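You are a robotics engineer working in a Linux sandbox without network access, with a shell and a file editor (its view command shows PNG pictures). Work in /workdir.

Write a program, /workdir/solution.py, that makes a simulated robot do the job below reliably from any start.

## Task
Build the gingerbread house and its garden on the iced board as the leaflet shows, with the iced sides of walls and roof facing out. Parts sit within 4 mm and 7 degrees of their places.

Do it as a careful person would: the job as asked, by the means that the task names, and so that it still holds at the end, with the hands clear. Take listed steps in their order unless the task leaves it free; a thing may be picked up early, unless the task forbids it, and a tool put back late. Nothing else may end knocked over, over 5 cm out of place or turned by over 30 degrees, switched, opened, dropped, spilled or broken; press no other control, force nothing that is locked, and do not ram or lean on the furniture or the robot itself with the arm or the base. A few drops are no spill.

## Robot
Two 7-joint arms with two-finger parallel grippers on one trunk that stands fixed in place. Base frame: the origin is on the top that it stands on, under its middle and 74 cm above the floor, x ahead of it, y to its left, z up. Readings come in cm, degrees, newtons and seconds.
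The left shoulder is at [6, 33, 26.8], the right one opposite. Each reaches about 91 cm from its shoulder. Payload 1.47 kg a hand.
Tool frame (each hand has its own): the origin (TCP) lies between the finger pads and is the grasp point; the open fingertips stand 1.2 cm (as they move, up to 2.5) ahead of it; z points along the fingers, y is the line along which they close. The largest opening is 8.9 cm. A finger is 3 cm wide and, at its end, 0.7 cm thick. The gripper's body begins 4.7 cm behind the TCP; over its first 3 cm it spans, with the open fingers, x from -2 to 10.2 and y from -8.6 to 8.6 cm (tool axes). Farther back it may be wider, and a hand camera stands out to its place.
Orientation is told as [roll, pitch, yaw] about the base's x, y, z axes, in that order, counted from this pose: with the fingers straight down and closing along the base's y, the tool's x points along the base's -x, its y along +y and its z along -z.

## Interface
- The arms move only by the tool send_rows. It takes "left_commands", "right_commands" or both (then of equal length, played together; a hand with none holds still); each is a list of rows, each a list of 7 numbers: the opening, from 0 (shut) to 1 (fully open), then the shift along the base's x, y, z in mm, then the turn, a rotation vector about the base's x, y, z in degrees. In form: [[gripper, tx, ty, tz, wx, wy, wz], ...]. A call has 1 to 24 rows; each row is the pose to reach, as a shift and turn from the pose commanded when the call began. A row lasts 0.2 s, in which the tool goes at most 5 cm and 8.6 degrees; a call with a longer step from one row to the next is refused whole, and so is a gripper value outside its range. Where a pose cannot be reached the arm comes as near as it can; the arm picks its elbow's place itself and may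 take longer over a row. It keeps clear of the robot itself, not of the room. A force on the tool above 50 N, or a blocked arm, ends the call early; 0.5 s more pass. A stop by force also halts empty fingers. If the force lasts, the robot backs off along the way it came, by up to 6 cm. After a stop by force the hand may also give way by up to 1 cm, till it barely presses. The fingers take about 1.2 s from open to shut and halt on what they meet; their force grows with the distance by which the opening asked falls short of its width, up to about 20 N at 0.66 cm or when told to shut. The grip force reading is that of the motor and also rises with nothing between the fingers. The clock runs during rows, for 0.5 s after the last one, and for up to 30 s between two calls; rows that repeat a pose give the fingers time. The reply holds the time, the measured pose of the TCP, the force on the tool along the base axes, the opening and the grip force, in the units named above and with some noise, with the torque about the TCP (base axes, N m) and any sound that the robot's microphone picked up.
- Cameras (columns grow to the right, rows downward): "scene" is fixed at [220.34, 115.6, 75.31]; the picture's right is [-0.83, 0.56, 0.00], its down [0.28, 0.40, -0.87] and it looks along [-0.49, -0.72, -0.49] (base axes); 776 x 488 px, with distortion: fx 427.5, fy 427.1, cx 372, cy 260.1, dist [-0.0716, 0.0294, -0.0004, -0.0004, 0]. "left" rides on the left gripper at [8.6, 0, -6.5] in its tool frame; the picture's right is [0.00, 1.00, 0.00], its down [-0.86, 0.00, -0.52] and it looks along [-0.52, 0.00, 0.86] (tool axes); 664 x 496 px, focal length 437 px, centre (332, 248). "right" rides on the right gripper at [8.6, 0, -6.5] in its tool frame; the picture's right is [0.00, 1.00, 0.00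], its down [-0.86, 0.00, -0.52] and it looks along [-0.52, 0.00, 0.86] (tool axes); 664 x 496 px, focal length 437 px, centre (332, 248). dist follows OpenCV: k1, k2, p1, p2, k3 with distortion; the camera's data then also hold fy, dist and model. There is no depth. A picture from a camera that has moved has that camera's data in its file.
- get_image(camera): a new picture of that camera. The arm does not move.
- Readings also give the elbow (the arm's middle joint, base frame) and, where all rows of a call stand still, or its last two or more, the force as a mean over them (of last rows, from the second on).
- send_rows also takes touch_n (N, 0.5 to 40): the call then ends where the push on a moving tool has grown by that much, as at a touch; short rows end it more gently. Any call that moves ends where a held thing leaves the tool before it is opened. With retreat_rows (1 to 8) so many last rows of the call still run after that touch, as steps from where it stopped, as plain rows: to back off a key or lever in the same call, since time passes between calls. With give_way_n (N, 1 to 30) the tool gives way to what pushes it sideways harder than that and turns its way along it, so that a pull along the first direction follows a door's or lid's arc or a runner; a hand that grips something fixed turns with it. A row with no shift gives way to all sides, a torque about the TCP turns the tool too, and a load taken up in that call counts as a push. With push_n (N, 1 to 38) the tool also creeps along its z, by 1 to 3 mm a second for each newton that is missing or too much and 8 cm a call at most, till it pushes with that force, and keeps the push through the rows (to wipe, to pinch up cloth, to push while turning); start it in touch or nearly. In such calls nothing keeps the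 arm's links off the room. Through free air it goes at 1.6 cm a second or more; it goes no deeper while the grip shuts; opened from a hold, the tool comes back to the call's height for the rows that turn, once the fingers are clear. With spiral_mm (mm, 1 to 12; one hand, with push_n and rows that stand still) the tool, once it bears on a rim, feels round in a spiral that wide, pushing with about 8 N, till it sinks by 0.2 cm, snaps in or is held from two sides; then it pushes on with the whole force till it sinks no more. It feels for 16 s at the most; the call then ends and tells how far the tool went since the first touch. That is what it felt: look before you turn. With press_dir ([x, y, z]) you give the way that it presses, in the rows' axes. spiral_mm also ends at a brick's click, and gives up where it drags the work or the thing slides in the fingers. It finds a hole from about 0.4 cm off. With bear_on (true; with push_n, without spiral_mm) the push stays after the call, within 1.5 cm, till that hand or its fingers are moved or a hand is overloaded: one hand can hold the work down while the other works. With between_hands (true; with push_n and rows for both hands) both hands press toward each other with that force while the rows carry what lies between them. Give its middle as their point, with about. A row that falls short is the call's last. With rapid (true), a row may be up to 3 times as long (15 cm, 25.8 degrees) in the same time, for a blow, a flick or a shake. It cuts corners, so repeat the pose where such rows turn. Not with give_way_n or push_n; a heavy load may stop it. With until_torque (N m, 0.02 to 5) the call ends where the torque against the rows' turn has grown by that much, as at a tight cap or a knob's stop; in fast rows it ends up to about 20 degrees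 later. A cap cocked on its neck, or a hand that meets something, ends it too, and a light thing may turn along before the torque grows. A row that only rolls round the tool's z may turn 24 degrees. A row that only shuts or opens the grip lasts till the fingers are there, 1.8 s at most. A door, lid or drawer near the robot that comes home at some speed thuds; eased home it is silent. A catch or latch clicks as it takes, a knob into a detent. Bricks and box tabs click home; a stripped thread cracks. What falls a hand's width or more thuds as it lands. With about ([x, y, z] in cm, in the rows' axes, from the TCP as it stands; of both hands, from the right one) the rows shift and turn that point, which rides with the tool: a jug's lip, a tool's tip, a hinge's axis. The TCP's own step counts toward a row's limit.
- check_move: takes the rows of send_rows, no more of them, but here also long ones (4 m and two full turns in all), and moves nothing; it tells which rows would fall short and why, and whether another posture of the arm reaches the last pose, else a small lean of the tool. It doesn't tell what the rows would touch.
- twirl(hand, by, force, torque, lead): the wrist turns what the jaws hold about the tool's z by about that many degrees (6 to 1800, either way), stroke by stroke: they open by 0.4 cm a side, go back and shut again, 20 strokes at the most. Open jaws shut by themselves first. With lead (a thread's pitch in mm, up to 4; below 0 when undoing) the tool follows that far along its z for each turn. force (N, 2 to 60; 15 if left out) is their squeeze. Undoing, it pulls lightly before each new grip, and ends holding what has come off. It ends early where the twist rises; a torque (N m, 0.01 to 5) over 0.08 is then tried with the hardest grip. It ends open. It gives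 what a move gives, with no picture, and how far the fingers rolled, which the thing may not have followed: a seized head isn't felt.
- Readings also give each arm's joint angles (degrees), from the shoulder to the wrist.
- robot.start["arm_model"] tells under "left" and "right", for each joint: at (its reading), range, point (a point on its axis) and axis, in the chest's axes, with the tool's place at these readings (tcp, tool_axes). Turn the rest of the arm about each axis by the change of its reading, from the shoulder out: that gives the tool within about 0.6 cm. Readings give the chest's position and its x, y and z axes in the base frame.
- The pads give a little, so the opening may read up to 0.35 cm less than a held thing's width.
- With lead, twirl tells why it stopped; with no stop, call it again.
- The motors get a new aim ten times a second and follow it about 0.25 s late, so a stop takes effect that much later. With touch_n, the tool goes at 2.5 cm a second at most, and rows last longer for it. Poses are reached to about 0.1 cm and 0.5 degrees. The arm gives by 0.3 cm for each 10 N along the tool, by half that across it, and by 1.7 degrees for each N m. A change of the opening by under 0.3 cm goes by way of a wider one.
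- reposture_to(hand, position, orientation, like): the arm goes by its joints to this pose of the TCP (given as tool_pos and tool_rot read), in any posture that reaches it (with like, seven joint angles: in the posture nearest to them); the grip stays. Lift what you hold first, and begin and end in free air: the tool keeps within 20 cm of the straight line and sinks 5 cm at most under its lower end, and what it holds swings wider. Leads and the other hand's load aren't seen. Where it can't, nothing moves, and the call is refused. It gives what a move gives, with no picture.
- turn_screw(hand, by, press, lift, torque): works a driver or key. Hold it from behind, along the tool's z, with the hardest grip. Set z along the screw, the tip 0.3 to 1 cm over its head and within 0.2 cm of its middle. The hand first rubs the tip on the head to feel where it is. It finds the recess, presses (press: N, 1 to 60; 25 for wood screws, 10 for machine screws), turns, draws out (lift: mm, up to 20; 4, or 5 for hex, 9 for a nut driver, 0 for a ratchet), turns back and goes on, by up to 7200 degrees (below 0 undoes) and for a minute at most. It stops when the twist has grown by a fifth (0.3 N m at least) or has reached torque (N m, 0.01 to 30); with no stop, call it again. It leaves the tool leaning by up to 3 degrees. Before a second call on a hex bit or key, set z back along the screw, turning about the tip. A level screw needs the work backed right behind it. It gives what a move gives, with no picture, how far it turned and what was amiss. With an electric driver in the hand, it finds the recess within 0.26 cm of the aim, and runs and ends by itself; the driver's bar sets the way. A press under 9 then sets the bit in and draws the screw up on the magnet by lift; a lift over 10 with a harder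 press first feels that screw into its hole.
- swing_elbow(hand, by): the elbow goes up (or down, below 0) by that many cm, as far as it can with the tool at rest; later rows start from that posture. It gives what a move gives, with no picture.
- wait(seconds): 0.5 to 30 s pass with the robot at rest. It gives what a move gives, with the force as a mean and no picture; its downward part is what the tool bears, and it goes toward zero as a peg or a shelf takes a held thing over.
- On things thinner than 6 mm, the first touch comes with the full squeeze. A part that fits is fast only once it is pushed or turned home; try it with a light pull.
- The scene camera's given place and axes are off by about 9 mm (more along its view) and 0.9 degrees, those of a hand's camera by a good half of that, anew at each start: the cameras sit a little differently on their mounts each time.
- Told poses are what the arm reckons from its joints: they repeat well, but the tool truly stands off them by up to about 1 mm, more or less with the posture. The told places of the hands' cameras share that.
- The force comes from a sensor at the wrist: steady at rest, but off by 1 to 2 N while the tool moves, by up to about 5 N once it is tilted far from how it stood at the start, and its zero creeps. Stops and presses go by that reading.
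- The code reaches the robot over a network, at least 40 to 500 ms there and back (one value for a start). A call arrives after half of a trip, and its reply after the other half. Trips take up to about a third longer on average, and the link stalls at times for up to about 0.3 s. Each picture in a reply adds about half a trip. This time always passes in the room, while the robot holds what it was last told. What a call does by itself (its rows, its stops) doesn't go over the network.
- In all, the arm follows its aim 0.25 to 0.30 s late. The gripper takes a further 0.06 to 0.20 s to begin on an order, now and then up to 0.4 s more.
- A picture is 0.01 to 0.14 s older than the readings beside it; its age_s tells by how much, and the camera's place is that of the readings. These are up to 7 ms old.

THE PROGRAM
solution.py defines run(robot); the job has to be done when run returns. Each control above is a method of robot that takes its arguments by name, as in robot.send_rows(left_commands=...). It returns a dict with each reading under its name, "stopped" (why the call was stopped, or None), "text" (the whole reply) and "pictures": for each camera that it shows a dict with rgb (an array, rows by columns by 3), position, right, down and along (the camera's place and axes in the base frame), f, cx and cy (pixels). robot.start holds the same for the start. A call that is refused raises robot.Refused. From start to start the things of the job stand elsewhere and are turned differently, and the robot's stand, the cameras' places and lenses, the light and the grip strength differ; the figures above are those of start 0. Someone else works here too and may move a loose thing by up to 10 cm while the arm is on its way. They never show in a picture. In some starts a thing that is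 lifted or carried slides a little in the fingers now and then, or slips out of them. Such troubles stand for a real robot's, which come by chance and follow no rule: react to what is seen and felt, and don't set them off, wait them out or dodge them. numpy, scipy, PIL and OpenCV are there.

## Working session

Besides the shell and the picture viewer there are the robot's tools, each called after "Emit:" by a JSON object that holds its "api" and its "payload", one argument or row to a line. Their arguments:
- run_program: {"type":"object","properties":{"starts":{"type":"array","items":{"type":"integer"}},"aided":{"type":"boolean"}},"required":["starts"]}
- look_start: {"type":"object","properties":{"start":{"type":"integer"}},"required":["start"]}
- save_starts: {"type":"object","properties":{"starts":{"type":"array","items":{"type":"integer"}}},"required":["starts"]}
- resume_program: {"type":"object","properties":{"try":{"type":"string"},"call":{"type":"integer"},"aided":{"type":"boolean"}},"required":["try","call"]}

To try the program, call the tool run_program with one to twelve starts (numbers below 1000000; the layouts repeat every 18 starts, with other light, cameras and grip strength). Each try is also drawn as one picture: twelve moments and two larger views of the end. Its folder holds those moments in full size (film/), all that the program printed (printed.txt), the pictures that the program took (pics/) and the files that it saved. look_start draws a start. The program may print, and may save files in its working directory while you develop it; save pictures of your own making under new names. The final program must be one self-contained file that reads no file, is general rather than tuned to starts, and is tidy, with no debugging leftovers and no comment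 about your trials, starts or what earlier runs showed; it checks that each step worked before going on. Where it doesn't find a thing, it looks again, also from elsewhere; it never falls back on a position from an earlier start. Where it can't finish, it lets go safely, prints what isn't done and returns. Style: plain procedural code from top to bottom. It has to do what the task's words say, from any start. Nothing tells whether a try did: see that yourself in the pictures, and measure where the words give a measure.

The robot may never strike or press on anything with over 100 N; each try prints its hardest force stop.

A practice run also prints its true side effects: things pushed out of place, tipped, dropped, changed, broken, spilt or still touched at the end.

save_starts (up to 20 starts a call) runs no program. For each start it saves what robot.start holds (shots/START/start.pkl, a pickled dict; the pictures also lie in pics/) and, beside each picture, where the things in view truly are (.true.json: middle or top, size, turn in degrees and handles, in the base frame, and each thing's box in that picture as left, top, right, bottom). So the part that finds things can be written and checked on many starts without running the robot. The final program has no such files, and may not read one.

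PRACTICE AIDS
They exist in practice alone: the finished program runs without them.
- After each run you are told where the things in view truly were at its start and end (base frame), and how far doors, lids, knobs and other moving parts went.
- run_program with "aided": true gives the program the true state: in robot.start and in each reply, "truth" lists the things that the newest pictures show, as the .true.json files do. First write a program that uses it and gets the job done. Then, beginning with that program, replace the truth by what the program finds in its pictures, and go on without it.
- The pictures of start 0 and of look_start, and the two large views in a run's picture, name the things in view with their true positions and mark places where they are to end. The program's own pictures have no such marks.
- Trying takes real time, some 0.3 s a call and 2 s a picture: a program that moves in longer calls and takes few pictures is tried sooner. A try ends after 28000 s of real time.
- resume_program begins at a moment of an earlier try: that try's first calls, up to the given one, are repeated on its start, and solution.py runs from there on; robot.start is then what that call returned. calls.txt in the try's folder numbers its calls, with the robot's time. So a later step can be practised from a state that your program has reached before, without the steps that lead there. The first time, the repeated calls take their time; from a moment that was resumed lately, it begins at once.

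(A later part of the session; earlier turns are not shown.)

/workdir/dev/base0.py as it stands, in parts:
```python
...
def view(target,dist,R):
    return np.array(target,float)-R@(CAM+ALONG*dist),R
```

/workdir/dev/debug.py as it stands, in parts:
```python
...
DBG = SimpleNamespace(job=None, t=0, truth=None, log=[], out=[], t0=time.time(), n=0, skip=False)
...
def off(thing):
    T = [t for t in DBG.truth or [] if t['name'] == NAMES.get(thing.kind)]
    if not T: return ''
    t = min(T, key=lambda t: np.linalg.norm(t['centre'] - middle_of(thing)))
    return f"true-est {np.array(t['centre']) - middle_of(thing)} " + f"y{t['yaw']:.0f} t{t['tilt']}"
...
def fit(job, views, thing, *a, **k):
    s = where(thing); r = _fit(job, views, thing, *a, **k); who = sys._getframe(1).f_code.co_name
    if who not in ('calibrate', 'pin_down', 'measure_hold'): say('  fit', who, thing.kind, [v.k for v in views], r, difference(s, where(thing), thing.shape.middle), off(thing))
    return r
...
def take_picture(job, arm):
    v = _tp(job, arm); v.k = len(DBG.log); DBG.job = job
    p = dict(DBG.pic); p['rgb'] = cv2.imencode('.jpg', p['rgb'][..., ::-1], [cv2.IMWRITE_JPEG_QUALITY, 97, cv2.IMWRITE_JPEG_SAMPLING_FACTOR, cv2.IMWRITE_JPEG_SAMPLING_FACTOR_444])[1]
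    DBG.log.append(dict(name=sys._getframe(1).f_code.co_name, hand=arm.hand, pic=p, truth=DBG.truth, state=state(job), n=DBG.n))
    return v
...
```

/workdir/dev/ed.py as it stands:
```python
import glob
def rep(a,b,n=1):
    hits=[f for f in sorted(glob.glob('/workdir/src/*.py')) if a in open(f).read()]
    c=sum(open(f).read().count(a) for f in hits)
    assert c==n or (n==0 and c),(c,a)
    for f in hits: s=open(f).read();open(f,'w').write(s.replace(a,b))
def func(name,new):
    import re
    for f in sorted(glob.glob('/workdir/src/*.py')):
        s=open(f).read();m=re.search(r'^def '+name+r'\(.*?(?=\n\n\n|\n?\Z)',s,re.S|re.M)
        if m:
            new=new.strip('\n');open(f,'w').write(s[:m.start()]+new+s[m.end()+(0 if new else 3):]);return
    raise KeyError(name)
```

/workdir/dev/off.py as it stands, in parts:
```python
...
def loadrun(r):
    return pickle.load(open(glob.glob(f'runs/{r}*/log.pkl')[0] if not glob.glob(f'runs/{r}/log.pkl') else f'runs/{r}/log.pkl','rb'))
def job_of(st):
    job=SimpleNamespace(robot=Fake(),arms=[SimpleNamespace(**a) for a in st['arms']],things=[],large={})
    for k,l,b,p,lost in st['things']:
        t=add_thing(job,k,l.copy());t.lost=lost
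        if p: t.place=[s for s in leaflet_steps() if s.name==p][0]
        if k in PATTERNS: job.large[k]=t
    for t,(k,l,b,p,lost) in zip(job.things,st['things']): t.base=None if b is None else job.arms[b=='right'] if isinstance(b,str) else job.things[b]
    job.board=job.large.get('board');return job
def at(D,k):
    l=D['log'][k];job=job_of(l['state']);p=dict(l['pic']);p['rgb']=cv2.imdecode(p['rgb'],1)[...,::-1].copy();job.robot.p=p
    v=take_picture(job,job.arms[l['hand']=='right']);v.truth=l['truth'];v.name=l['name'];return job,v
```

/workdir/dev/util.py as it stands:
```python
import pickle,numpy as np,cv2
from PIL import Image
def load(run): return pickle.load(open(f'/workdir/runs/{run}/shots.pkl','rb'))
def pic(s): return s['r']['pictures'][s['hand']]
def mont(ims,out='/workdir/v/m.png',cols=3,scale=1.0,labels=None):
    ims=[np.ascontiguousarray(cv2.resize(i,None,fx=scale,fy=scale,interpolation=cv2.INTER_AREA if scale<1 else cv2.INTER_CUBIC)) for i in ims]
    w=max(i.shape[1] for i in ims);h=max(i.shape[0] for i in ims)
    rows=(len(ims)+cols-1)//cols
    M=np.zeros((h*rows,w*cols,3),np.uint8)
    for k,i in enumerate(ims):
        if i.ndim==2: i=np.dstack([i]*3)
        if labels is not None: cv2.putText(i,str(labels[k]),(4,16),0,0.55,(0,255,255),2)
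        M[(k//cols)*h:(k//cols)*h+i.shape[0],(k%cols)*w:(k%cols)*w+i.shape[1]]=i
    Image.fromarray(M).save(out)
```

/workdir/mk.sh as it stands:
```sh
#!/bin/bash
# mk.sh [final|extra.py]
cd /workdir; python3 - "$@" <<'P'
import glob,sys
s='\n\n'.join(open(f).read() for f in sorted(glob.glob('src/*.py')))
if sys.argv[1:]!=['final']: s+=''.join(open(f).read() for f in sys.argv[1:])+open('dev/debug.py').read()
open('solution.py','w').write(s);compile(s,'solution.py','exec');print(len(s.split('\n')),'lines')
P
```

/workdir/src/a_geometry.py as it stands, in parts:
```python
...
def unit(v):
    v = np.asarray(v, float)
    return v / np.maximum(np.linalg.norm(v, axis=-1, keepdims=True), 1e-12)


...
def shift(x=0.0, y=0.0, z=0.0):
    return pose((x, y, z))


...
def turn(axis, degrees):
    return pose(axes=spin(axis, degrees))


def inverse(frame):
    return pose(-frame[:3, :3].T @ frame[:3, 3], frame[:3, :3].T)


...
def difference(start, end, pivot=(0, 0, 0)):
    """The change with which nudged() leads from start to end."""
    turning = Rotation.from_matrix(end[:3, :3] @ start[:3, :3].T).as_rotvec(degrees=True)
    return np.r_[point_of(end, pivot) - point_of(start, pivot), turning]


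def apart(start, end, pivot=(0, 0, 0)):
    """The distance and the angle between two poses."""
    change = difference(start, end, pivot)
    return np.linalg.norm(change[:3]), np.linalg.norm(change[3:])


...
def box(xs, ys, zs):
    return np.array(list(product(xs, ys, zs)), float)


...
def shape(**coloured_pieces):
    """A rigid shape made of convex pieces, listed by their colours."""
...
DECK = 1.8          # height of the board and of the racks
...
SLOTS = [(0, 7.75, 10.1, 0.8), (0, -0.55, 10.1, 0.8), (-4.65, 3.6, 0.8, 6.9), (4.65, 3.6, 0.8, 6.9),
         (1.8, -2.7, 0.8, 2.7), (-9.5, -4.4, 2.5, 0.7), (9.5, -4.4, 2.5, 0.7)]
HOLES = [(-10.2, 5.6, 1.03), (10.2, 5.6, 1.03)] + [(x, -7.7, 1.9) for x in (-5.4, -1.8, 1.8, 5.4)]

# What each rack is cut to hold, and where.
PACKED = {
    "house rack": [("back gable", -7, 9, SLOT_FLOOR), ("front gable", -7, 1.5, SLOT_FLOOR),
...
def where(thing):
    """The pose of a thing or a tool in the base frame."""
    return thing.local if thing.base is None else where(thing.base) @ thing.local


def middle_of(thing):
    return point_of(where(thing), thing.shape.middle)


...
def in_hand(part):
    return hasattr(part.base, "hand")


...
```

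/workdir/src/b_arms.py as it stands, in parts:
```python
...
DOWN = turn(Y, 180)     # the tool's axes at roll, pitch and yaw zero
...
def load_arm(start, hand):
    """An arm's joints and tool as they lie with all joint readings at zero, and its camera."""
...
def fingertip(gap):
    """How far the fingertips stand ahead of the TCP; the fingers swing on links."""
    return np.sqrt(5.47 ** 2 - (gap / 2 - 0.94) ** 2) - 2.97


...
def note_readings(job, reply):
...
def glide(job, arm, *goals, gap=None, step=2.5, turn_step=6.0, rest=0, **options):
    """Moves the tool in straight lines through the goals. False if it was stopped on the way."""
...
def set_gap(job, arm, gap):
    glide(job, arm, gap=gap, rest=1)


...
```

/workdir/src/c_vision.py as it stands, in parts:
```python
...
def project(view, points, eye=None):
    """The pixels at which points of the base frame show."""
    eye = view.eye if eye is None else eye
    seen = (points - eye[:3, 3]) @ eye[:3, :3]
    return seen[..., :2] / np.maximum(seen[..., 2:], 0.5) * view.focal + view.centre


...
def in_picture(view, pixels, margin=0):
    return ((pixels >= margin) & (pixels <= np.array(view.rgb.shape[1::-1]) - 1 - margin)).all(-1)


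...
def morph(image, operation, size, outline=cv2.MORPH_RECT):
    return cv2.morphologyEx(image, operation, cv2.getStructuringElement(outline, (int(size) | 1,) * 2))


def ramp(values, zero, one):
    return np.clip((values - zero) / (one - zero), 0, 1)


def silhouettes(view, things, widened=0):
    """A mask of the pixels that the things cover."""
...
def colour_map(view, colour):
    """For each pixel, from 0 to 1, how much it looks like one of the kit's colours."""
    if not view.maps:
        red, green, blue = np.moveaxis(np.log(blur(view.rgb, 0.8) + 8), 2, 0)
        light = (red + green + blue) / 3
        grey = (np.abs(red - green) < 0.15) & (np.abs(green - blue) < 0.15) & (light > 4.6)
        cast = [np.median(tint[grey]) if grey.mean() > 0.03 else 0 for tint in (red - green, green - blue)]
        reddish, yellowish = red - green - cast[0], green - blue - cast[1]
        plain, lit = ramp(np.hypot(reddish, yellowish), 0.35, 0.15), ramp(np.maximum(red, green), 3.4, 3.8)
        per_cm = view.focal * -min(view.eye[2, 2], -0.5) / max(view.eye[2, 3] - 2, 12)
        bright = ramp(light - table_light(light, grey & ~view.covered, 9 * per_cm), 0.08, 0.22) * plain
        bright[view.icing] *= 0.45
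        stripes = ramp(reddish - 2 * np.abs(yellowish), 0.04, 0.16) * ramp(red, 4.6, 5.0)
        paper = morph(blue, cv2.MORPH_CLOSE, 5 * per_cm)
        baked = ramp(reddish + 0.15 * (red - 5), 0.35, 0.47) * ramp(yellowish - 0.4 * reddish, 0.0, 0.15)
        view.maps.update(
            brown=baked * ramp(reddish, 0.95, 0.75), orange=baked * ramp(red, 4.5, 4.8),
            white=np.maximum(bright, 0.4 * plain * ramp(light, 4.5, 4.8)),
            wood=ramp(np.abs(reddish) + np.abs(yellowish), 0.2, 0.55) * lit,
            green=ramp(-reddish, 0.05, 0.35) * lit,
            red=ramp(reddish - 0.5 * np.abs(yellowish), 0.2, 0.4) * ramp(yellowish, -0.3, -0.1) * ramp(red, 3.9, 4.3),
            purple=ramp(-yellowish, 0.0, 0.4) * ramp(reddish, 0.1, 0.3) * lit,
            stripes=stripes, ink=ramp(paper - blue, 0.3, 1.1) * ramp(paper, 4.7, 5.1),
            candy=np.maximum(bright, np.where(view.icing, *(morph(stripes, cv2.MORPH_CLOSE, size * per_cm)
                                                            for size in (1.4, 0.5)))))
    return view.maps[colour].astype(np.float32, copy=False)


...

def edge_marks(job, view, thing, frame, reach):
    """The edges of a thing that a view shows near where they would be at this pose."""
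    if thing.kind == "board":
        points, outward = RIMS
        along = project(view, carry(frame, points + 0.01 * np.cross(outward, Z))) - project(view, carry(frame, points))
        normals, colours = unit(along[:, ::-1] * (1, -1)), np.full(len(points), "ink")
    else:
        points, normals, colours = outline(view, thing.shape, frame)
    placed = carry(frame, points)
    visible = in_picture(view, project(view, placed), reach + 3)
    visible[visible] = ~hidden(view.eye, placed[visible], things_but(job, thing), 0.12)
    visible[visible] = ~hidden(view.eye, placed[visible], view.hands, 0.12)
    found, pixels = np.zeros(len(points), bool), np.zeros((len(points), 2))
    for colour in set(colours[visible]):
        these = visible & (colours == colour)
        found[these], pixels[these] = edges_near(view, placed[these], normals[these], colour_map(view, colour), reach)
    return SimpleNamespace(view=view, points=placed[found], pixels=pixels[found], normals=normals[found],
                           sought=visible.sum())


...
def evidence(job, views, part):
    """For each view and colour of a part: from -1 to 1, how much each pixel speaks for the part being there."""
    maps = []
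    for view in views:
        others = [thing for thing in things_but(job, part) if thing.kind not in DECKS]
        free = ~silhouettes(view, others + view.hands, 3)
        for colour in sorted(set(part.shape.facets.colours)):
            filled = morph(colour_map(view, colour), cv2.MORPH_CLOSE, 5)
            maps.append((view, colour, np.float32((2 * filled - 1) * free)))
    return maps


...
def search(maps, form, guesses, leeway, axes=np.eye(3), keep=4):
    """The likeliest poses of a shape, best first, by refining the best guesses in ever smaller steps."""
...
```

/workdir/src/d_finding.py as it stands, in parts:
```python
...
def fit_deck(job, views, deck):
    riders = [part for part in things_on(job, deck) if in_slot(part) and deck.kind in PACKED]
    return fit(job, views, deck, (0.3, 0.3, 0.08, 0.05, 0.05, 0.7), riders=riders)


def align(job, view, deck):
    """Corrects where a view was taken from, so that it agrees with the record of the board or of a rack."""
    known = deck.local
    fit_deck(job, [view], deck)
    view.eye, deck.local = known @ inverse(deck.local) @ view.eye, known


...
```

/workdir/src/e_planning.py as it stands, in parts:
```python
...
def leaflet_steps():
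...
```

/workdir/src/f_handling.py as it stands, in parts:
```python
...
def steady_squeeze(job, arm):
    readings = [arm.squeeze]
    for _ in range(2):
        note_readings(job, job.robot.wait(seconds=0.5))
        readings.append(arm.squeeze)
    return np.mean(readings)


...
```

View /workdir/v/m.png

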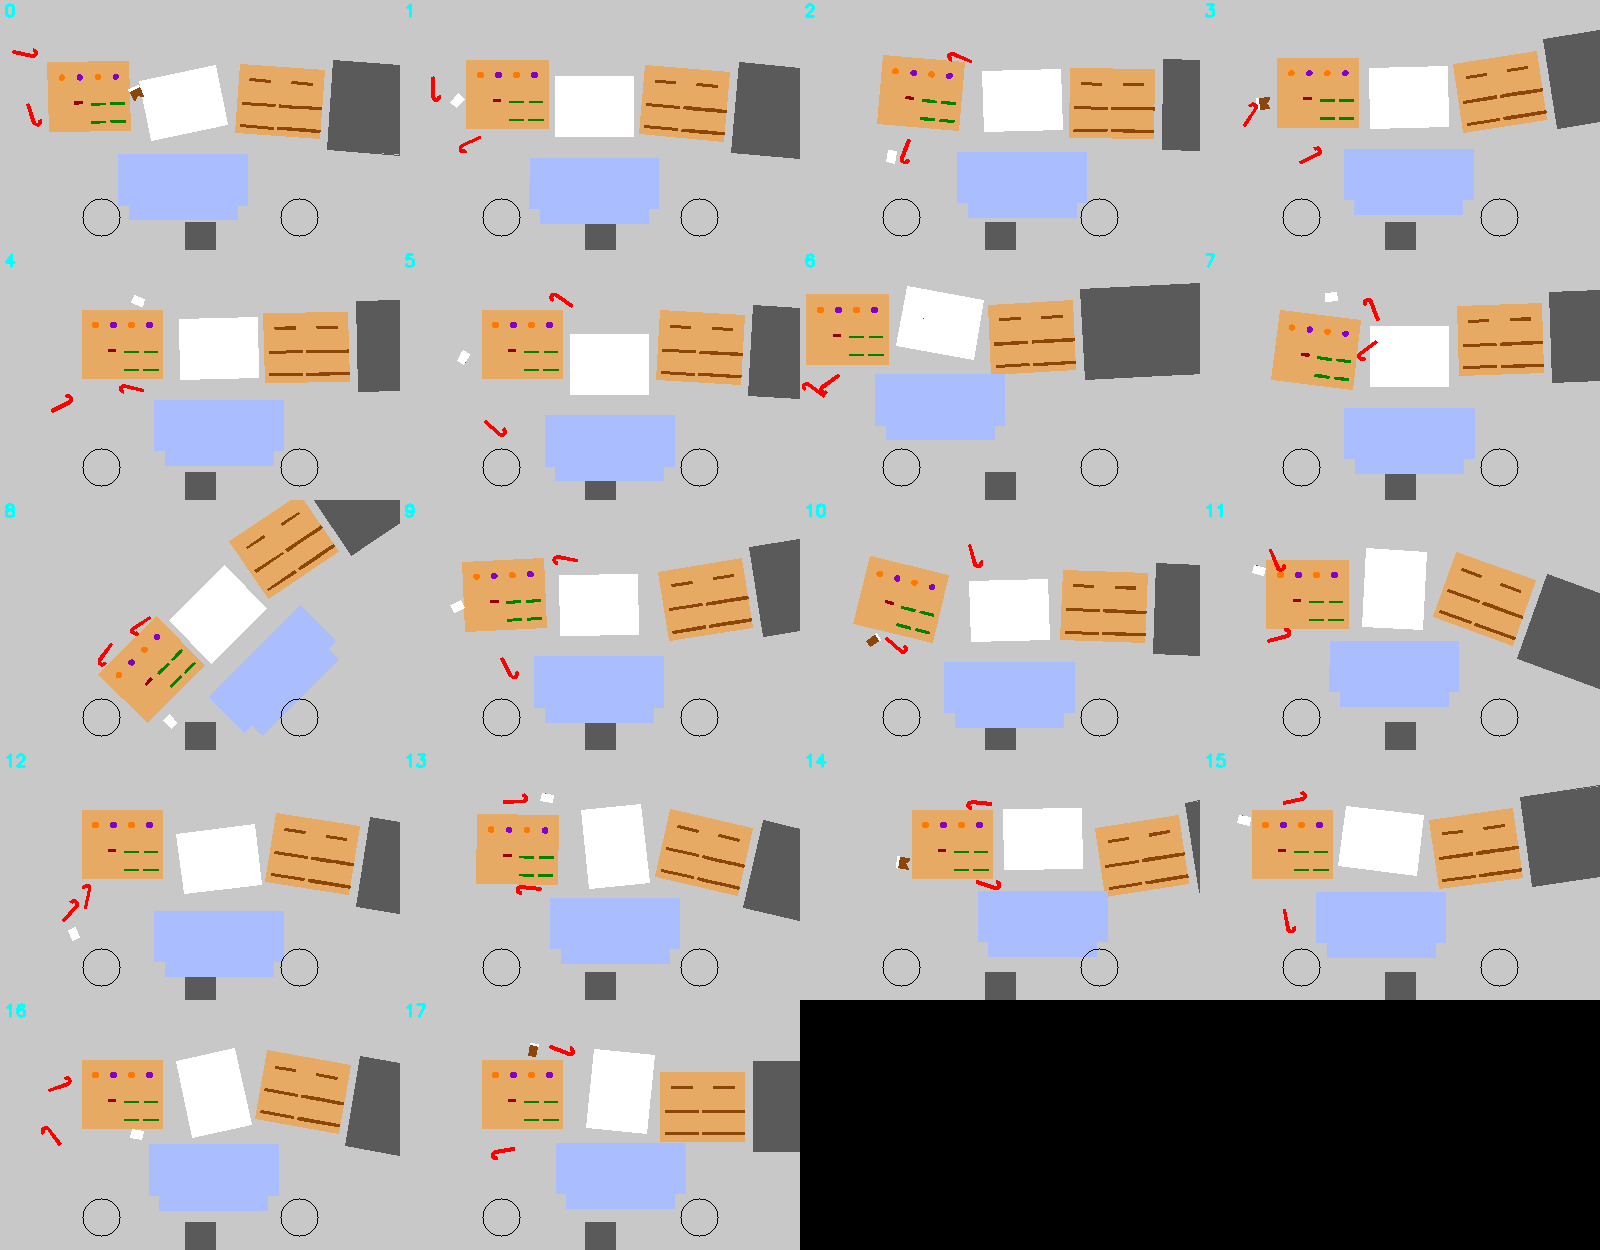

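```bash
cd /workdir
cat > /tmp/e.py <<'EOF'
exec(open('dev/ed.py').read())
rep('''HOLES = [(-10.2, 5.6, 1.03), (10.2, 5.6, 1.03)] + [(x, -7.7, 1.9) for x in (-5.4, -1.8, 1.8, 5.4)]
''','''HOLES = [(-10.2, 5.6, 1.03), (10.2, 5.6, 1.03)] + [(x, -7.7, 1.9) for x in (-5.4, -1.8, 1.8, 5.4)]
CUTS = shape(brown=[box((x - w / 2, x + w / 2), (y - d / 2, y + d / 2), (DECK - 0.02, DECK))
                    for x, y, w, d in SLOTS + [(*hole, hole[2]) for hole in HOLES]])
''')
rep('''def edge_marks(job, view, thing, frame, reach):''','''def lookalikes(job, thing):
    """The things against which a baked part has no outline, among them the insides of the board's slots."""
    baked = [one for one in job.things if one.shape.pieces[0].colour in ("brown", "orange")]
    if all(one is not thing for one in baked):
        return []
    return [one for one in baked if one is not thing] + [SimpleNamespace(shape=CUTS, base=job.board, local=np.eye(4))]


def edge_marks(job, view, thing, frame, reach):''')
rep('''    visible = in_picture(view, project(view, placed), reach + 3)
''','''    visible = in_picture(view, project(view, placed), reach + 3)
    column, row = (project(view, placed) + 3 * normals)[visible].round().astype(int).T
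    visible[visible] = ~silhouettes(view, lookalikes(job, thing), 3)[row, column]
''')
rep('''        free = ~silhouettes(view, others + view.hands, 3)''','''        free = ~silhouettes(view, others + lookalikes(job, part) + view.hands, 3)''')
EOF
python3 /tmp/e.py
cat > dev/t11.py <<'EOF'
# evaluate hold measurement against hits and misses
exec(open('dev/off.py').read())
import re
def cases(r):
    out=[];cur=None
    for l in open(f'runs/{r}/log.txt'):
        if '=====' in l and 'NONE' not in l: name=re.search(r'===== (.*?) (left|right) \d',l)[1];cur=dict(name=name,holds=[]);out.append(cur)
        m=re.search(r'hold (\[.*?\])',l)
        if m and 'hit' not in cur: cur['holds'].append(eval(m[1]))
        if 'push_home' in l and 'hit' not in cur: cur['hit']='True' in l
    return [c for c in out if 'hit' in c and len(c['holds'])==2 and len(c['holds'][1])==2 and c['name']!='rack']
ACROSS=(0.01,0.08,0.01,0.3,0.02,0.5);ALONG=(0.2,0.002,0.1,0.01,float(sys.argv[1]),0.01)
for r in sys.argv[2:]:
    D=loadrun(r)
    for c in cases(r):
        spot=[s for s in leaflet_steps() if s.name==c['name']][0];s=''
        nxt=job_of(D['log'][max(c['holds'][1])+1]['state']);prior=None
        for ks in c['holds']:
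            job,own=at(D,ks[0]);_,w=at(D,ks[1]);p=[t for t in job.things if in_hand(t)][0]
            if prior is None: prior=p.local
            p.local=prior;ax=where(p.base)[:3,:3]
            fit_deck(job,[own],job.board);align(job,w,job.board)
            a0=fit(job,[own],p,ACROSS,(5,3),axes=ax);a1=fit(job,[w],p,ALONG,(6,4,3),axes=ax)
            F=inverse(where(job.board))@nxt.arms[p.base.hand=='right'].local@p.local
            T=min(spot.let_go,key=lambda f:apart(f,F)[1]);A=(inverse(where(job.board))@where(p.base))[:3,1];A=unit(A*(1,1,0));d=F[:3,3]-T[:3,3]
            ch=difference(prior,p.local,p.shape.middle)
            s+=f" | {d@np.cross(A,Z)*100:4.0f}{d@A*100:4.0f} z{ch[2]*100:3.0f} r{ch[4]:4.1f} a{a0*100:.0f},{a1*100:.0f}"
        az=np.degrees(np.arctan2(abs(w.eye[:3,2]@np.cross(ax[:,1],Z)),abs(w.eye[:3,2]@(ax[:,1]*(1,1,0)))))
        print(r[9:],c['name'][-9:].rjust(9),'hit ' if c['hit'] else 'MISS',ks[1],f'az{az:.0f}',s)
EOF
(python3 dev/t11.py 3 018_start4 018_start5 > /tmp/a.txt &  python3 dev/t11.py 3 018_start9 018_start13 > /tmp/b.txt; wait; cat /tmp/a.txt /tmp/b.txt | cut -c6-)
```

```text
window hit  25 az28  |    3 -24 z -1 r 0.6 a90,84 |    3 -16 z  2 r 0.1 a93,86
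t wall hit  34 az1  |    7   8 z -5 r 0.1 a99,100 |   14   8 z -3 r 0.0 a100,100
t wall hit  43 az32  |    1   5 z -9 r-0.4 a92,91 |   18   2 z -0 r-0.2 a100,100
oorway MISS 52 az59  |   36 -21 z -0 r-1.2 a94,60 |   35 -20 z-19 r-2.0 a94,74
  door MISS 63 az1  |   -7   5 z-11 r-0.2 a74,95 |   -8  -2 z -8 r-0.3 a62,70
t roof hit  74 az32  |    5  -9 z -5 r 0.4 a92,90 |    1  -8 z -5 r 1.7 a86,88
t roof hit  83 az32  |   -1  -5 z 12 r-0.0 a42,96 |   -5  -9 z 13 r 0.1 a38,96
himney hit  93 az59  |   17   3 z -2 r-0.3 a52,74 |   23   2 z -6 r-1.1 a93,87
e foot MISS 102 az89  |   54   5 z -2 r-0.8 a87,100 |   54   5 z -3 r-1.1 a89,93
e foot MISS 117 az60  |   16  -7 z -9 r-2.7 a72,78 |   16  -8 z-12 r-2.3 a68,75
ee tip hit  128 az1  |   -4  -2 z-14 r-0.8 a27,84 |   -3  -2 z-19 r-0.3 a0,74
ee tip hit  137 az1  |   -2   1 z -4 r 0.3 a20,74 |   -4   3 z-11 r 0.2 a0,79
y cane hit  157 az31  |   -6   4 z -4 r-3.4 a11,46 |  -61   1 z  3 r 1.2 a23,33
drop 1 MISS 300 az59  |    1   3 z -8 r-1.9 a39,93 |   -0   3 z -5 r-0.6 a21,67
drop 2 MISS 312 az61  |   -2   8 z -7 r 1.1 a100,100 |   -8   9 z -7 r 1.9 a89,100
drop 3 hit  324 az59  |  -13   1 z -6 r-0.6 a100,92 |  -10  -6 z -6 r-1.8 a97,100
drop 4 hit  334 az61  |   -9   8 z -9 r 0.9 a66,96 |  -15   7 z -2 r 2.3 a58,80
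window MISS 25 az31  |   -7   5 z -2 r-0.6 a76,83 |   -6  14 z -3 r-0.8 a73,78
t wall hit  36 az1  |   -0  -1 z -8 r-0.1 a98,97 |    4   2 z  1 r 0.1 a100,100
t wall hit  45 az29  |    6  -9 z-10 r-0.8 a90,93 |    9  -0 z -0 r-0.2 a95,100
oorway MISS 54 az31  |   28  10 z  3 r-0.3 a84,77 |   16  12 z -6 r 0.7 a87,65
  door MISS 69 az1  |  -22   9 z-12 r-0.4 a87,97 |  -20   8 z -2 r-0.1 a81,72
t roof hit  80 az59  |    2   6 z -5 r-0.2 a88,74 |   -5  10 z -0 r 0.4 a87,68
t roof hit  89 az1  |  -12   8 z-11 r 0.0 a58,96 |  -11   1 z  6 r-0.4 a66,100
himney hit  99 az59  |   18  -8 z  1 r 0.8 a67,94 |   10  -9 z-11 r 1.2 a51,78
e foot MISS 108 az89  |   29  -6 z -1 r-1.4 a64,91 |   26  -4 z -2 r-0.0 a76,93
e foot hit  129 az29  |   10  -2 z -7 r-1.1 a88,86 |    9  -4 z -9 r-1.3 a81,82
ee tip MISS 138 az1  |   -6 -13 z-17 r-0.1 a27,69 |   -6  -9 z-17 r-0.4 a0,85
ee tip hit  149 az1  |   -4   5 z -1 r-0.1 a27,73 |   -3   6 z -3 r-0.4 a0,83
y cane hit  169 az29  |    1   1 z -2 r-2.9 a15,56 |   -7  -1 z -6 r-1.5 a25,59
drop 1 hit  179 az31  |   -4  -1 z -4 r 0.0 a97,27 |  -13  -2 z -1 r 0.3 a100,7
drop 2 hit  189 az59  |   -1  -4 z -7 r-0.4 a89,100 |   -8  -6 z  1 r-0.6 a89,100
drop 3 hit  199 az61  |   -7   4 z -6 r-0.1 a70,100 |   -5   0 z-11 r-0.4 a92,100
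drop 4 hit  209 az59  |   -2   5 z -6 r 1.6 a74,100 |  -22  -7 z  2 r 1.3 a12,67
window MISS 25 az29  |   14 -18 z -8 r-0.5 a87,67 |   13 -18 z-13 r-0.4 a87,92
t wall MISS 36 az31  |  -11   7 z-13 r-0.4 a91,95 |    0   4 z -2 r-0.0 a100,100
t wall hit  53 az1  |    5   4 z -3 r-0.5 a100,96 |   16   4 z -0 r 0.0 a99,0
oorway hit  62 az29  |   10 -16 z  9 r 0.1 a92,78 |   12 -20 z 19 r 0.8 a88,66
  door hit  71 az1  |   -4   1 z-11 r-0.6 a83,98 |   -6  -3 z -3 r-0.2 a70,85
t roof hit  80 az89  |    8  -4 z-11 r 0.5 a80,53 |   -3  -4 z-15 r 0.4 a89,55
t roof hit  89 az30  |   -1  10 z-26 r-0.4 a96,97 |   -0  -3 z-12 r 0.3 a90,95
himney hit  99 az30  |   -4  -6 z -4 r 0.3 a69,83 |  -11  -8 z  4 r 2.6 a45,88
e foot hit  108 az31  |   12  -4 z -9 r-3.2 a83,75 |    5  -6 z -6 r-1.5 a82,83
e foot MISS 117 az60  |   31  -2 z -4 r-2.3 a86,86 |   29  -3 z -3 r-2.3 a79,94
ee tip hit  132 az1  |   -0   1 z-10 r-0.2 a0,66 |   -1   1 z-15 r 0.6 a0,75
ee tip hit  141 az31  |    5   3 z -0 r-0.4 a27,78 |    2   0 z -4 r 0.0 a0,75
y cane MISS 161 az31  |   11  -4 z -6 r-3.7 a24,72 |    6  -4 z-10 r-2.8 a32,50
drop 1 hit  178 az30  |   -4  -2 z-14 r 0.1 a70,67 |    5  -4 z -2 r-0.3 a79,0
drop 2 hit  188 az60  |   -2   2 z-10 r 0.2 a82,100 |  -13  -1 z -2 r 1.6 a81,87
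drop 3 hit  198 az60  |  -18   6 z-10 r-0.2 a97,100 |   -5   3 z-10 r-1.4 a100,100
drop 4 hit  208 az61  |   -9   6 z-13 r 2.5 a73,95 |   -6   9 z -6 r 1.3 a64,60
 window hit  25 az36  |   -2  22 z 10 r 0.9 a89,81 |   -5 -34 z  0 r-0.9 a87,56
ft wall hit  34 az23  |    5   7 z-22 r-0.3 a88,81 |  -10   6 z -2 r 0.7 a91,90
ht wall MISS 43 az54  |  -29  -1 z -3 r-0.6 a97,91 |  -21  -6 z  3 r 1.6 a100,20
doorway hit  54 az6  |   -4  11 z 13 r 0.7 a92,81 |   -7  16 z 10 r 1.2 a94,85
   door MISS 63 az55  |  -21  -4 z -7 r-1.1 a64,86 |  -17  -1 z 23 r-0.3 a77,76
ft roof hit  74 az6  |    3   1 z-12 r 0.6 a87,97 |    5   0 z-11 r 0.4 a85,100
ht roof hit  83 az66  |    5  -5 z  1 r-0.6 a55,68 |   12  -6 z  1 r 0.6 a67,61
chimney hit  93 az25  |   -7   9 z -4 r-0.2 a61,88 |   -8   3 z  2 r-0.8 a50,53
ee foot MISS 102 az25  |   12   8 z-13 r-2.0 a76,62 |   14   4 z  5 r-0.9 a74,75
ee foot hit  113 az5  |    1  -4 z -5 r-0.6 a75,74 |    1  -2 z  3 r-0.5 a67,75
ree tip hit  122 az5  |    2 -13 z-12 r-1.5 a27,72 |    1 -10 z-13 r-0.5 a0,70
ree tip hit  131 az54  |    5  10 z  3 r-1.1 a85,70 |    9   7 z -8 r-1.8 a84,72
mdrop 1 hit  141 az66  |  -18  -1 z -8 r 2.2 a77,95 |  -18  -8 z -4 r-1.9 a0,67
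mdrop 1 hit  169 az35  |   -2   6 z -6 r-2.6 a59,93 |   -2  -3 z -3 r-2.0 a48,53
mdrop 2 MISS 179 az55  |   -8  -7 z-18 r-1.8 a82,96 |  -10  -5 z-13 r-1.3 a79,100
mdrop 3 hit  191 az66  |    4   7 z-11 r 0.9 a77,84 |   -6   6 z  4 r 1.5 a90,94
mdrop 4 MISS 201 az54  |   -3  -8 z  2 r 0.1 a88,13 |   -4  -5 z  2 r 0.7 a84,47
```

```bash
cd /workdir && cat > dev/t12.py <<'EOF'
exec(open('dev/off.py').read())
ims=[];ms=[];lab=[]
for a in sys.argv[1:]:
    r,ks=a.split(':');D=loadrun(r)
    for k in map(int,ks.split(',')):
        job,v=at(D,k);p=([t for t in job.things if in_hand(t)]+[t for t in job.things if t.kind=='cane' and t.base is not None])[0]
        q=np.clip(project(v,middle_of(p)).astype(int),65,(664-65,496-65));c=lambda im:cv2.resize(im[q[1]-65:q[1]+65,q[0]-65:q[0]+65],None,fx=2,fy=2,interpolation=cv2.INTER_CUBIC)
        ims.append(np.vstack([c(v.rgb.astype(np.uint8)),c(np.dstack([np.uint8(colour_map(v,'candy')*255)]*3))]));lab.append(f'{r[-2:]}:{k}')
mont(ims,cols=6,scale=1,labels=lab)
EOF
python3 dev/t12.py 018_start4:154,155,157,161 018_start9:158,160,161 018_start12:204,207,234,236,237
```

```text
(no output)
```

View /workdir/v/m.png

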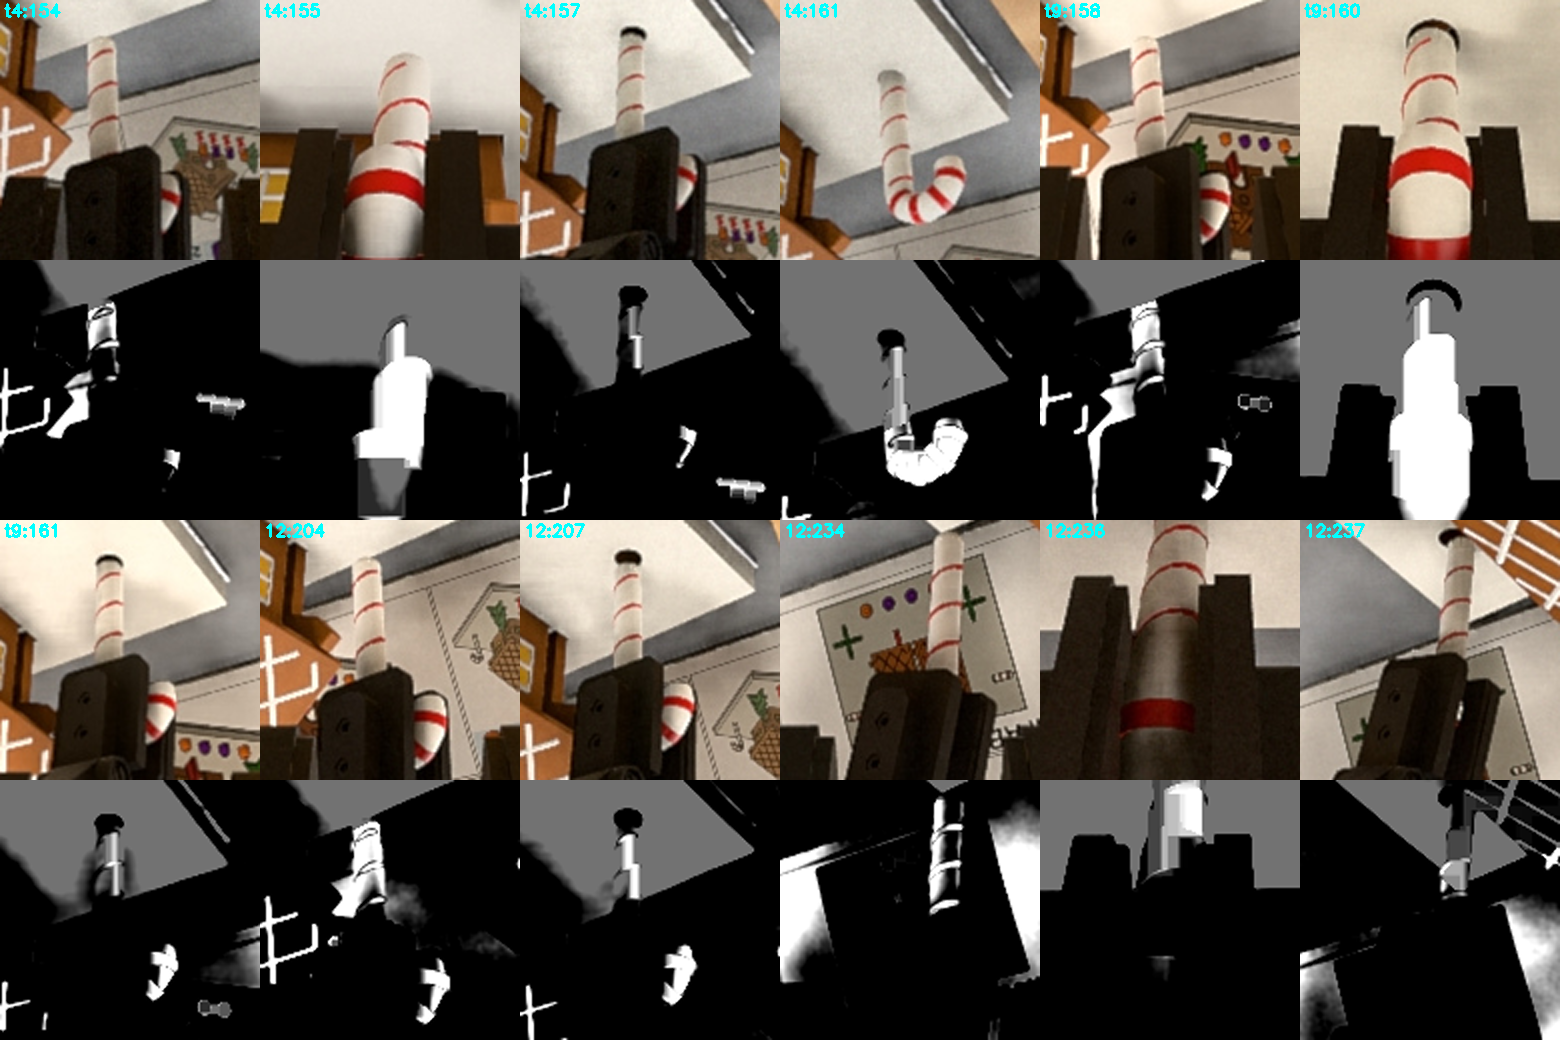

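```bash
cd /workdir && cat > /tmp/e.py <<'EOF'
exec(open('dev/ed.py').read())
rep('''        paper = morph(blue''','''        redder, yellower = (tint - morph(tint, cv2.MORPH_OPEN, 7) for tint in (reddish, yellowish))
        spiral = np.maximum(stripes, ramp(redder - 1.5 * yellower, 0.03, 0.09) * ramp(red, 4.4, 4.7) * (yellowish < 0.25))
        paper = morph(blue''')
rep('''            candy=np.maximum(bright,''','''            spiral=morph(morph(spiral, cv2.MORPH_DILATE, 3), cv2.MORPH_CLOSE, 1.5 * per_cm),
            candy=np.maximum(bright,''')
EOF
python3 /tmp/e.py; sed -i "s/colour_map(v,'candy')/colour_map(v,'spiral')/" dev/t12.py; python3 dev/t12.py 018_start4:154,155,157,161 018_start9:158,160,161 018_start12:204,207,234 018_start5:168,169
```

```text
(no output)
```

View /workdir/v/m.png

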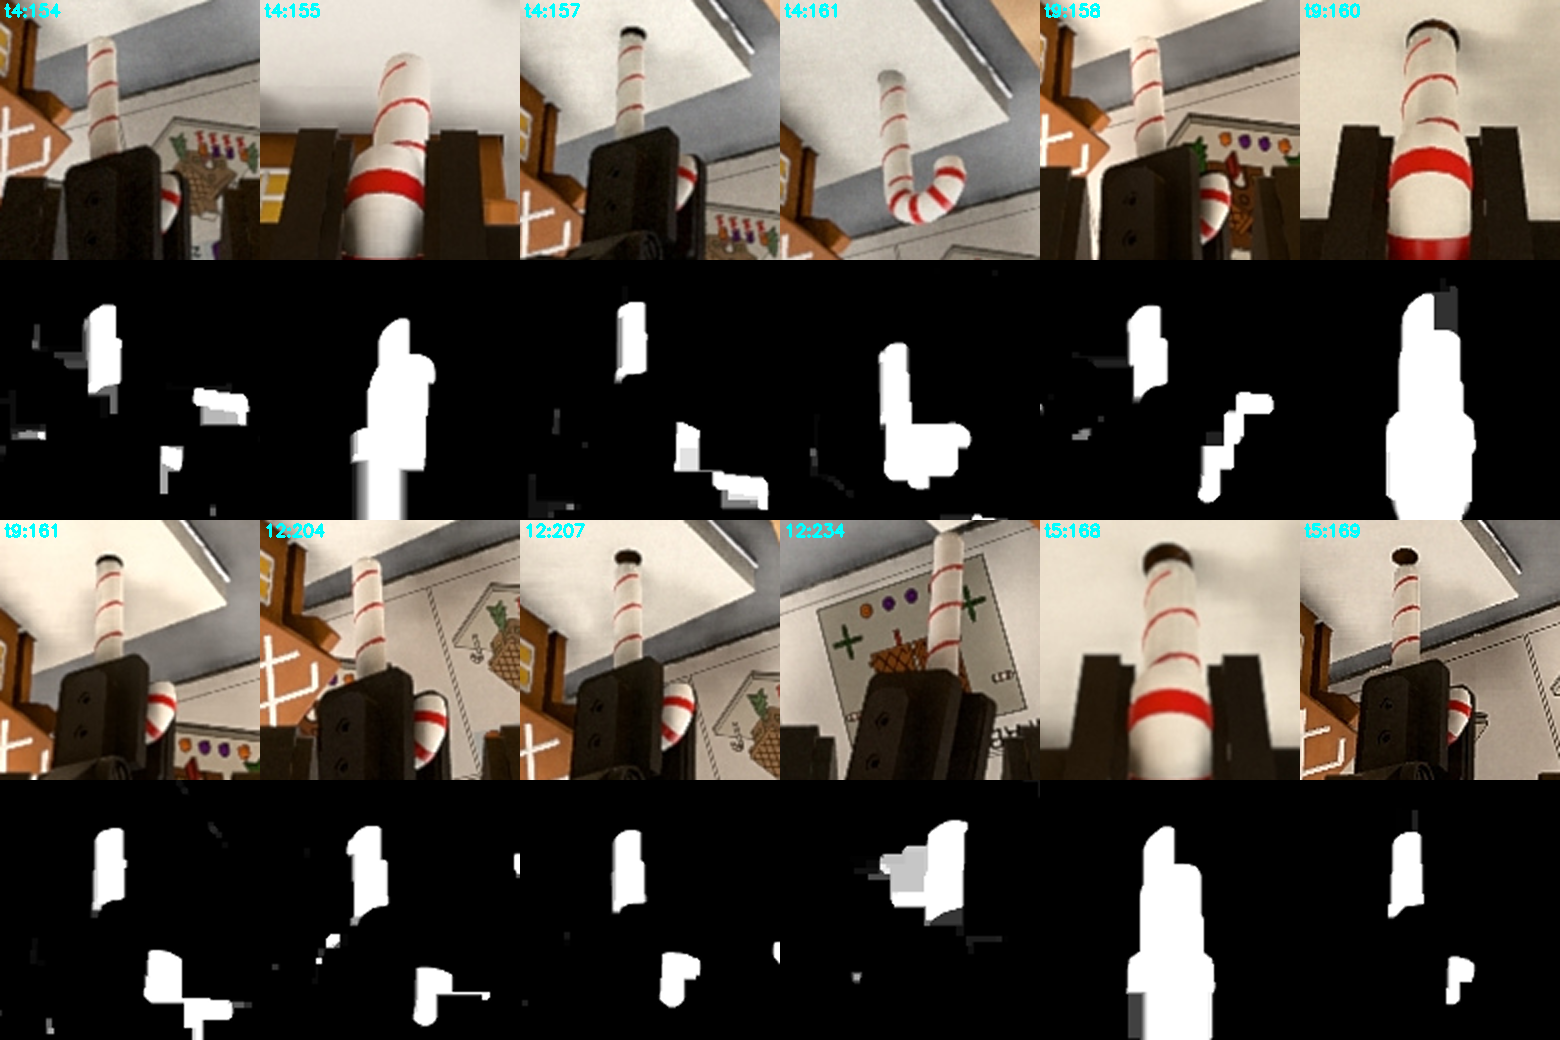

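```bash
cd /workdir && cat dev/ebase.py && grep -E "^==|candy" v/summ.txt | sed -n 4,15p
```

```text
def setup(robot):
    global job,left,right,R
    job=restored(robot);left,right=job.arms;R={}
    sr=robot.send_rows
    def s2(**k):
        r=sr(**k);R['r']=r;R['crash']=R.get('crash') or 'crash' in r['text'];return r
    robot.send_rows=s2
    for a in job.arms: park(job,a)
def goto(arm,kind,i):
    part=[p for p in job.things if p.kind==kind][i];R['crash']=False
    for h in sorted(HOLDS[kind],key=lambda h:h.cost):
        T=where(part)@h.tool
        q=T[2,2]<-.9 and room_for_hand(job,part,T,h.width)[1]>0.1 and reach(job,arm,[backed_off(T,6),T],arm.posture)
        if q: break
    travel(job,arm,q[0]);still_there(job,take_picture(job,arm),part);T=where(part)@h.tool
    glide(job,arm,backed_off(T,4),gap=h.width+1.4,rest=1);glide(job,arm,T,step=.8);arm.T=T;arm.w=h.width
def rows(gs,offs=None,arms=None,**k):
    offs=[np.eye(4)]*len(gs) if offs is None else offs if isinstance(offs,list) else [offs]*len(gs)
    c={a.hand+'_commands':[[float(np.clip((a.w+g)/FULL_GAP,0,1))]+(difference(where(a),a.T@o)*(10,10,10,1,1,1)).tolist() for g,o in zip(gs,offs)] for a in arms or job.arms}
    note_readings(job,job.robot.send_rows(**c,**k));return R['r']
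def still(gs,arms=None,**k):
    note_readings(job,job.robot.send_rows(**{a.hand+'_commands':[[float(np.clip((a.w+g)/FULL_GAP,0,1)),0,0,0,0,0,0] for g in gs] for a in arms or job.arms},**k));return R['r']
def report(out):
    with open('grip.txt','w') as f:
        for n,o in out.items(): f.write(f"{n:10s} L "+' '.join(f'{x[0]:.0f}' for x in o)+'  R '+' '.join(f'{x[1]:.0f}' for x in o)+'\n')
== 1 [39.88, 45.52, 26.54] [0.0, 0.0, 0.0] [46.26, 0.99, 33.32] [0.0, 0.0, 0.0] [-0.0, -0.01, 26.79] [158.46 155.69  53.54] (488, 776, 3) 436.6 (496, 664, 3) 436.6 [6.0, 33.0, 0.0]
    candy cane [30.1, 43.3, 0.5] [3.2, 1.0, 8.1] -156.0 90 [0.0, 1.0] {}
    candy cane [48.8, 54.8, 0.5] [3.2, 1.0, 8.1] -89.0 90 [0.0, 1.0] {}
== 2 [43.65, 30.78, 27.46] [0.1, 0.0, 0.0] [46.27, -0.54, 26.77] [0.0, 0.0, 0.0] [-0.0, 0.0, 26.79] [121.37 150.52  41.01] (488, 776, 3) 436.6 (496, 664, 3) 436.6 [6.0, 33.0, 0.0]
    candy cane [58.6, 13.8, 0.5] [3.2, 1.0, 8.1] 156.0 90 [0.0, 1.0] {}
    candy cane [27.7, 31.0, 0.5] [3.2, 1.0, 8.1] -112.0 90 [0.0, 1.0] {}
== 3 [43.79, 45.69, 27.91] [0.0, 0.0, 0.0] [46.28, 1.79, 24.18] [0.0, 0.0, -0.1] [0.02, -0.0, 26.79] [106.33 152.24  48.82] (488, 776, 3) 436.6 (496, 664, 3) 436.6 [6.0, 33.0, 0.0]
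    candy cane [40.6, 50.7, 0.5] [3.2, 1.0, 8.1] 56.0 90 [0.0, 1.0] {}
    candy cane [26.9, 30.2, 0.5] [3.2, 1.0, 8.1] 26.0 90 [0.0, 1.0] {}
== 4 [38.6, 25.53, 30.29] [0.1, 0.0, 0.0] [55.01, -33.0, 21.62] [0.0, -0.1, 0.0] [0.02, 0.01, 26.79] [145.97 217.17 108.44] (488, 776, 3) 436.6 (496, 664, 3) 436.6 [6.0, 33.0, 0.0]
    candy cane [27.6, 46.4, 0.5] [3.2, 1.0, 8.1] 27.0 90 [0.0, 1.0] {}
    candy cane [31.6, 23.1, 0.5] [3.2, 1.0, 8.1] 166.0 90 [0.0, 1.0] {}
```

```bash
cd /workdir && cat > dev/e20.py <<'EOF'


def run(robot):
    job = SimpleNamespace(robot=robot, arms=[load_arm(robot.start, hand) for hand in ("left", "right")], things=[], large={})
    note_readings(job, robot.start); arm = job.arms[0]
    c, y = ((48.8, 54.8), -89) if abs(where(arm)[0, 3] - 39.88) < 0.5 else ((27.6, 46.4), 27)
    sr = robot.send_rows
    def s2(**k):
        r = sr(**k)
        if 'crash' in r['text']: print('CRASH', end=' ')
        return r
    robot.send_rows = s2
    def down(yaw, w, gap, at):
        T = [shift(*at, 0.12 + fingertip(w)) @ turn(Z, yaw + f) @ DOWN for f in (0, 180)]
        T = min(T, key=lambda t: apart(t, where(arm))[1])
        glide(job, arm, shift(z=16 - where(arm)[2, 3]) @ where(arm), gap=gap); glide(job, arm, shift(z=12) @ T); glide(job, arm, shift(z=1.5) @ T); glide(job, arm, T, step=.3, touch_n=4)
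        return T
    T = down(y, 8.1, 8.88, c)
    for g in (8.1, 8.0, 7.95, 7.9, 7.85, 7.9, 7.85, 7.8):
        set_gap(job, arm, g); print(f'{g}:{arm.gap}/{steady_squeeze(job, arm):.1f}', end=' '); set_gap(job, arm, 8.88)
    set_gap(job, arm, 7.85); glide(job, arm, shift(z=5) @ T); take_picture(job, arm); print('lifted', arm.gap, arm.squeeze, [t for t in DBG.truth if 'cane' in t['name']])
    glide(job, arm, T, step=.5, touch_n=3); set_gap(job, arm, 8.88)
    axis = np.array([np.sin(np.radians(y)), -np.cos(np.radians(y))])
    T = down(y + 90, 1.9, 4.2, c); take_picture(job, arm)
    for g in (2, .9, .9, .85, .8, .75, .75, .75, .7, .6, .4, 0, 0, 0, 0):
        set_gap(job, arm, g); print(f'{g}:{arm.gap}/{steady_squeeze(job, arm):.1f}', end=' '); set_gap(job, arm, 2.3)
    take_picture(job, arm); glide(job, arm, shift(z=15) @ T)
EOF
./mk.sh dev/e20.py
```

```text
1794 lines
```

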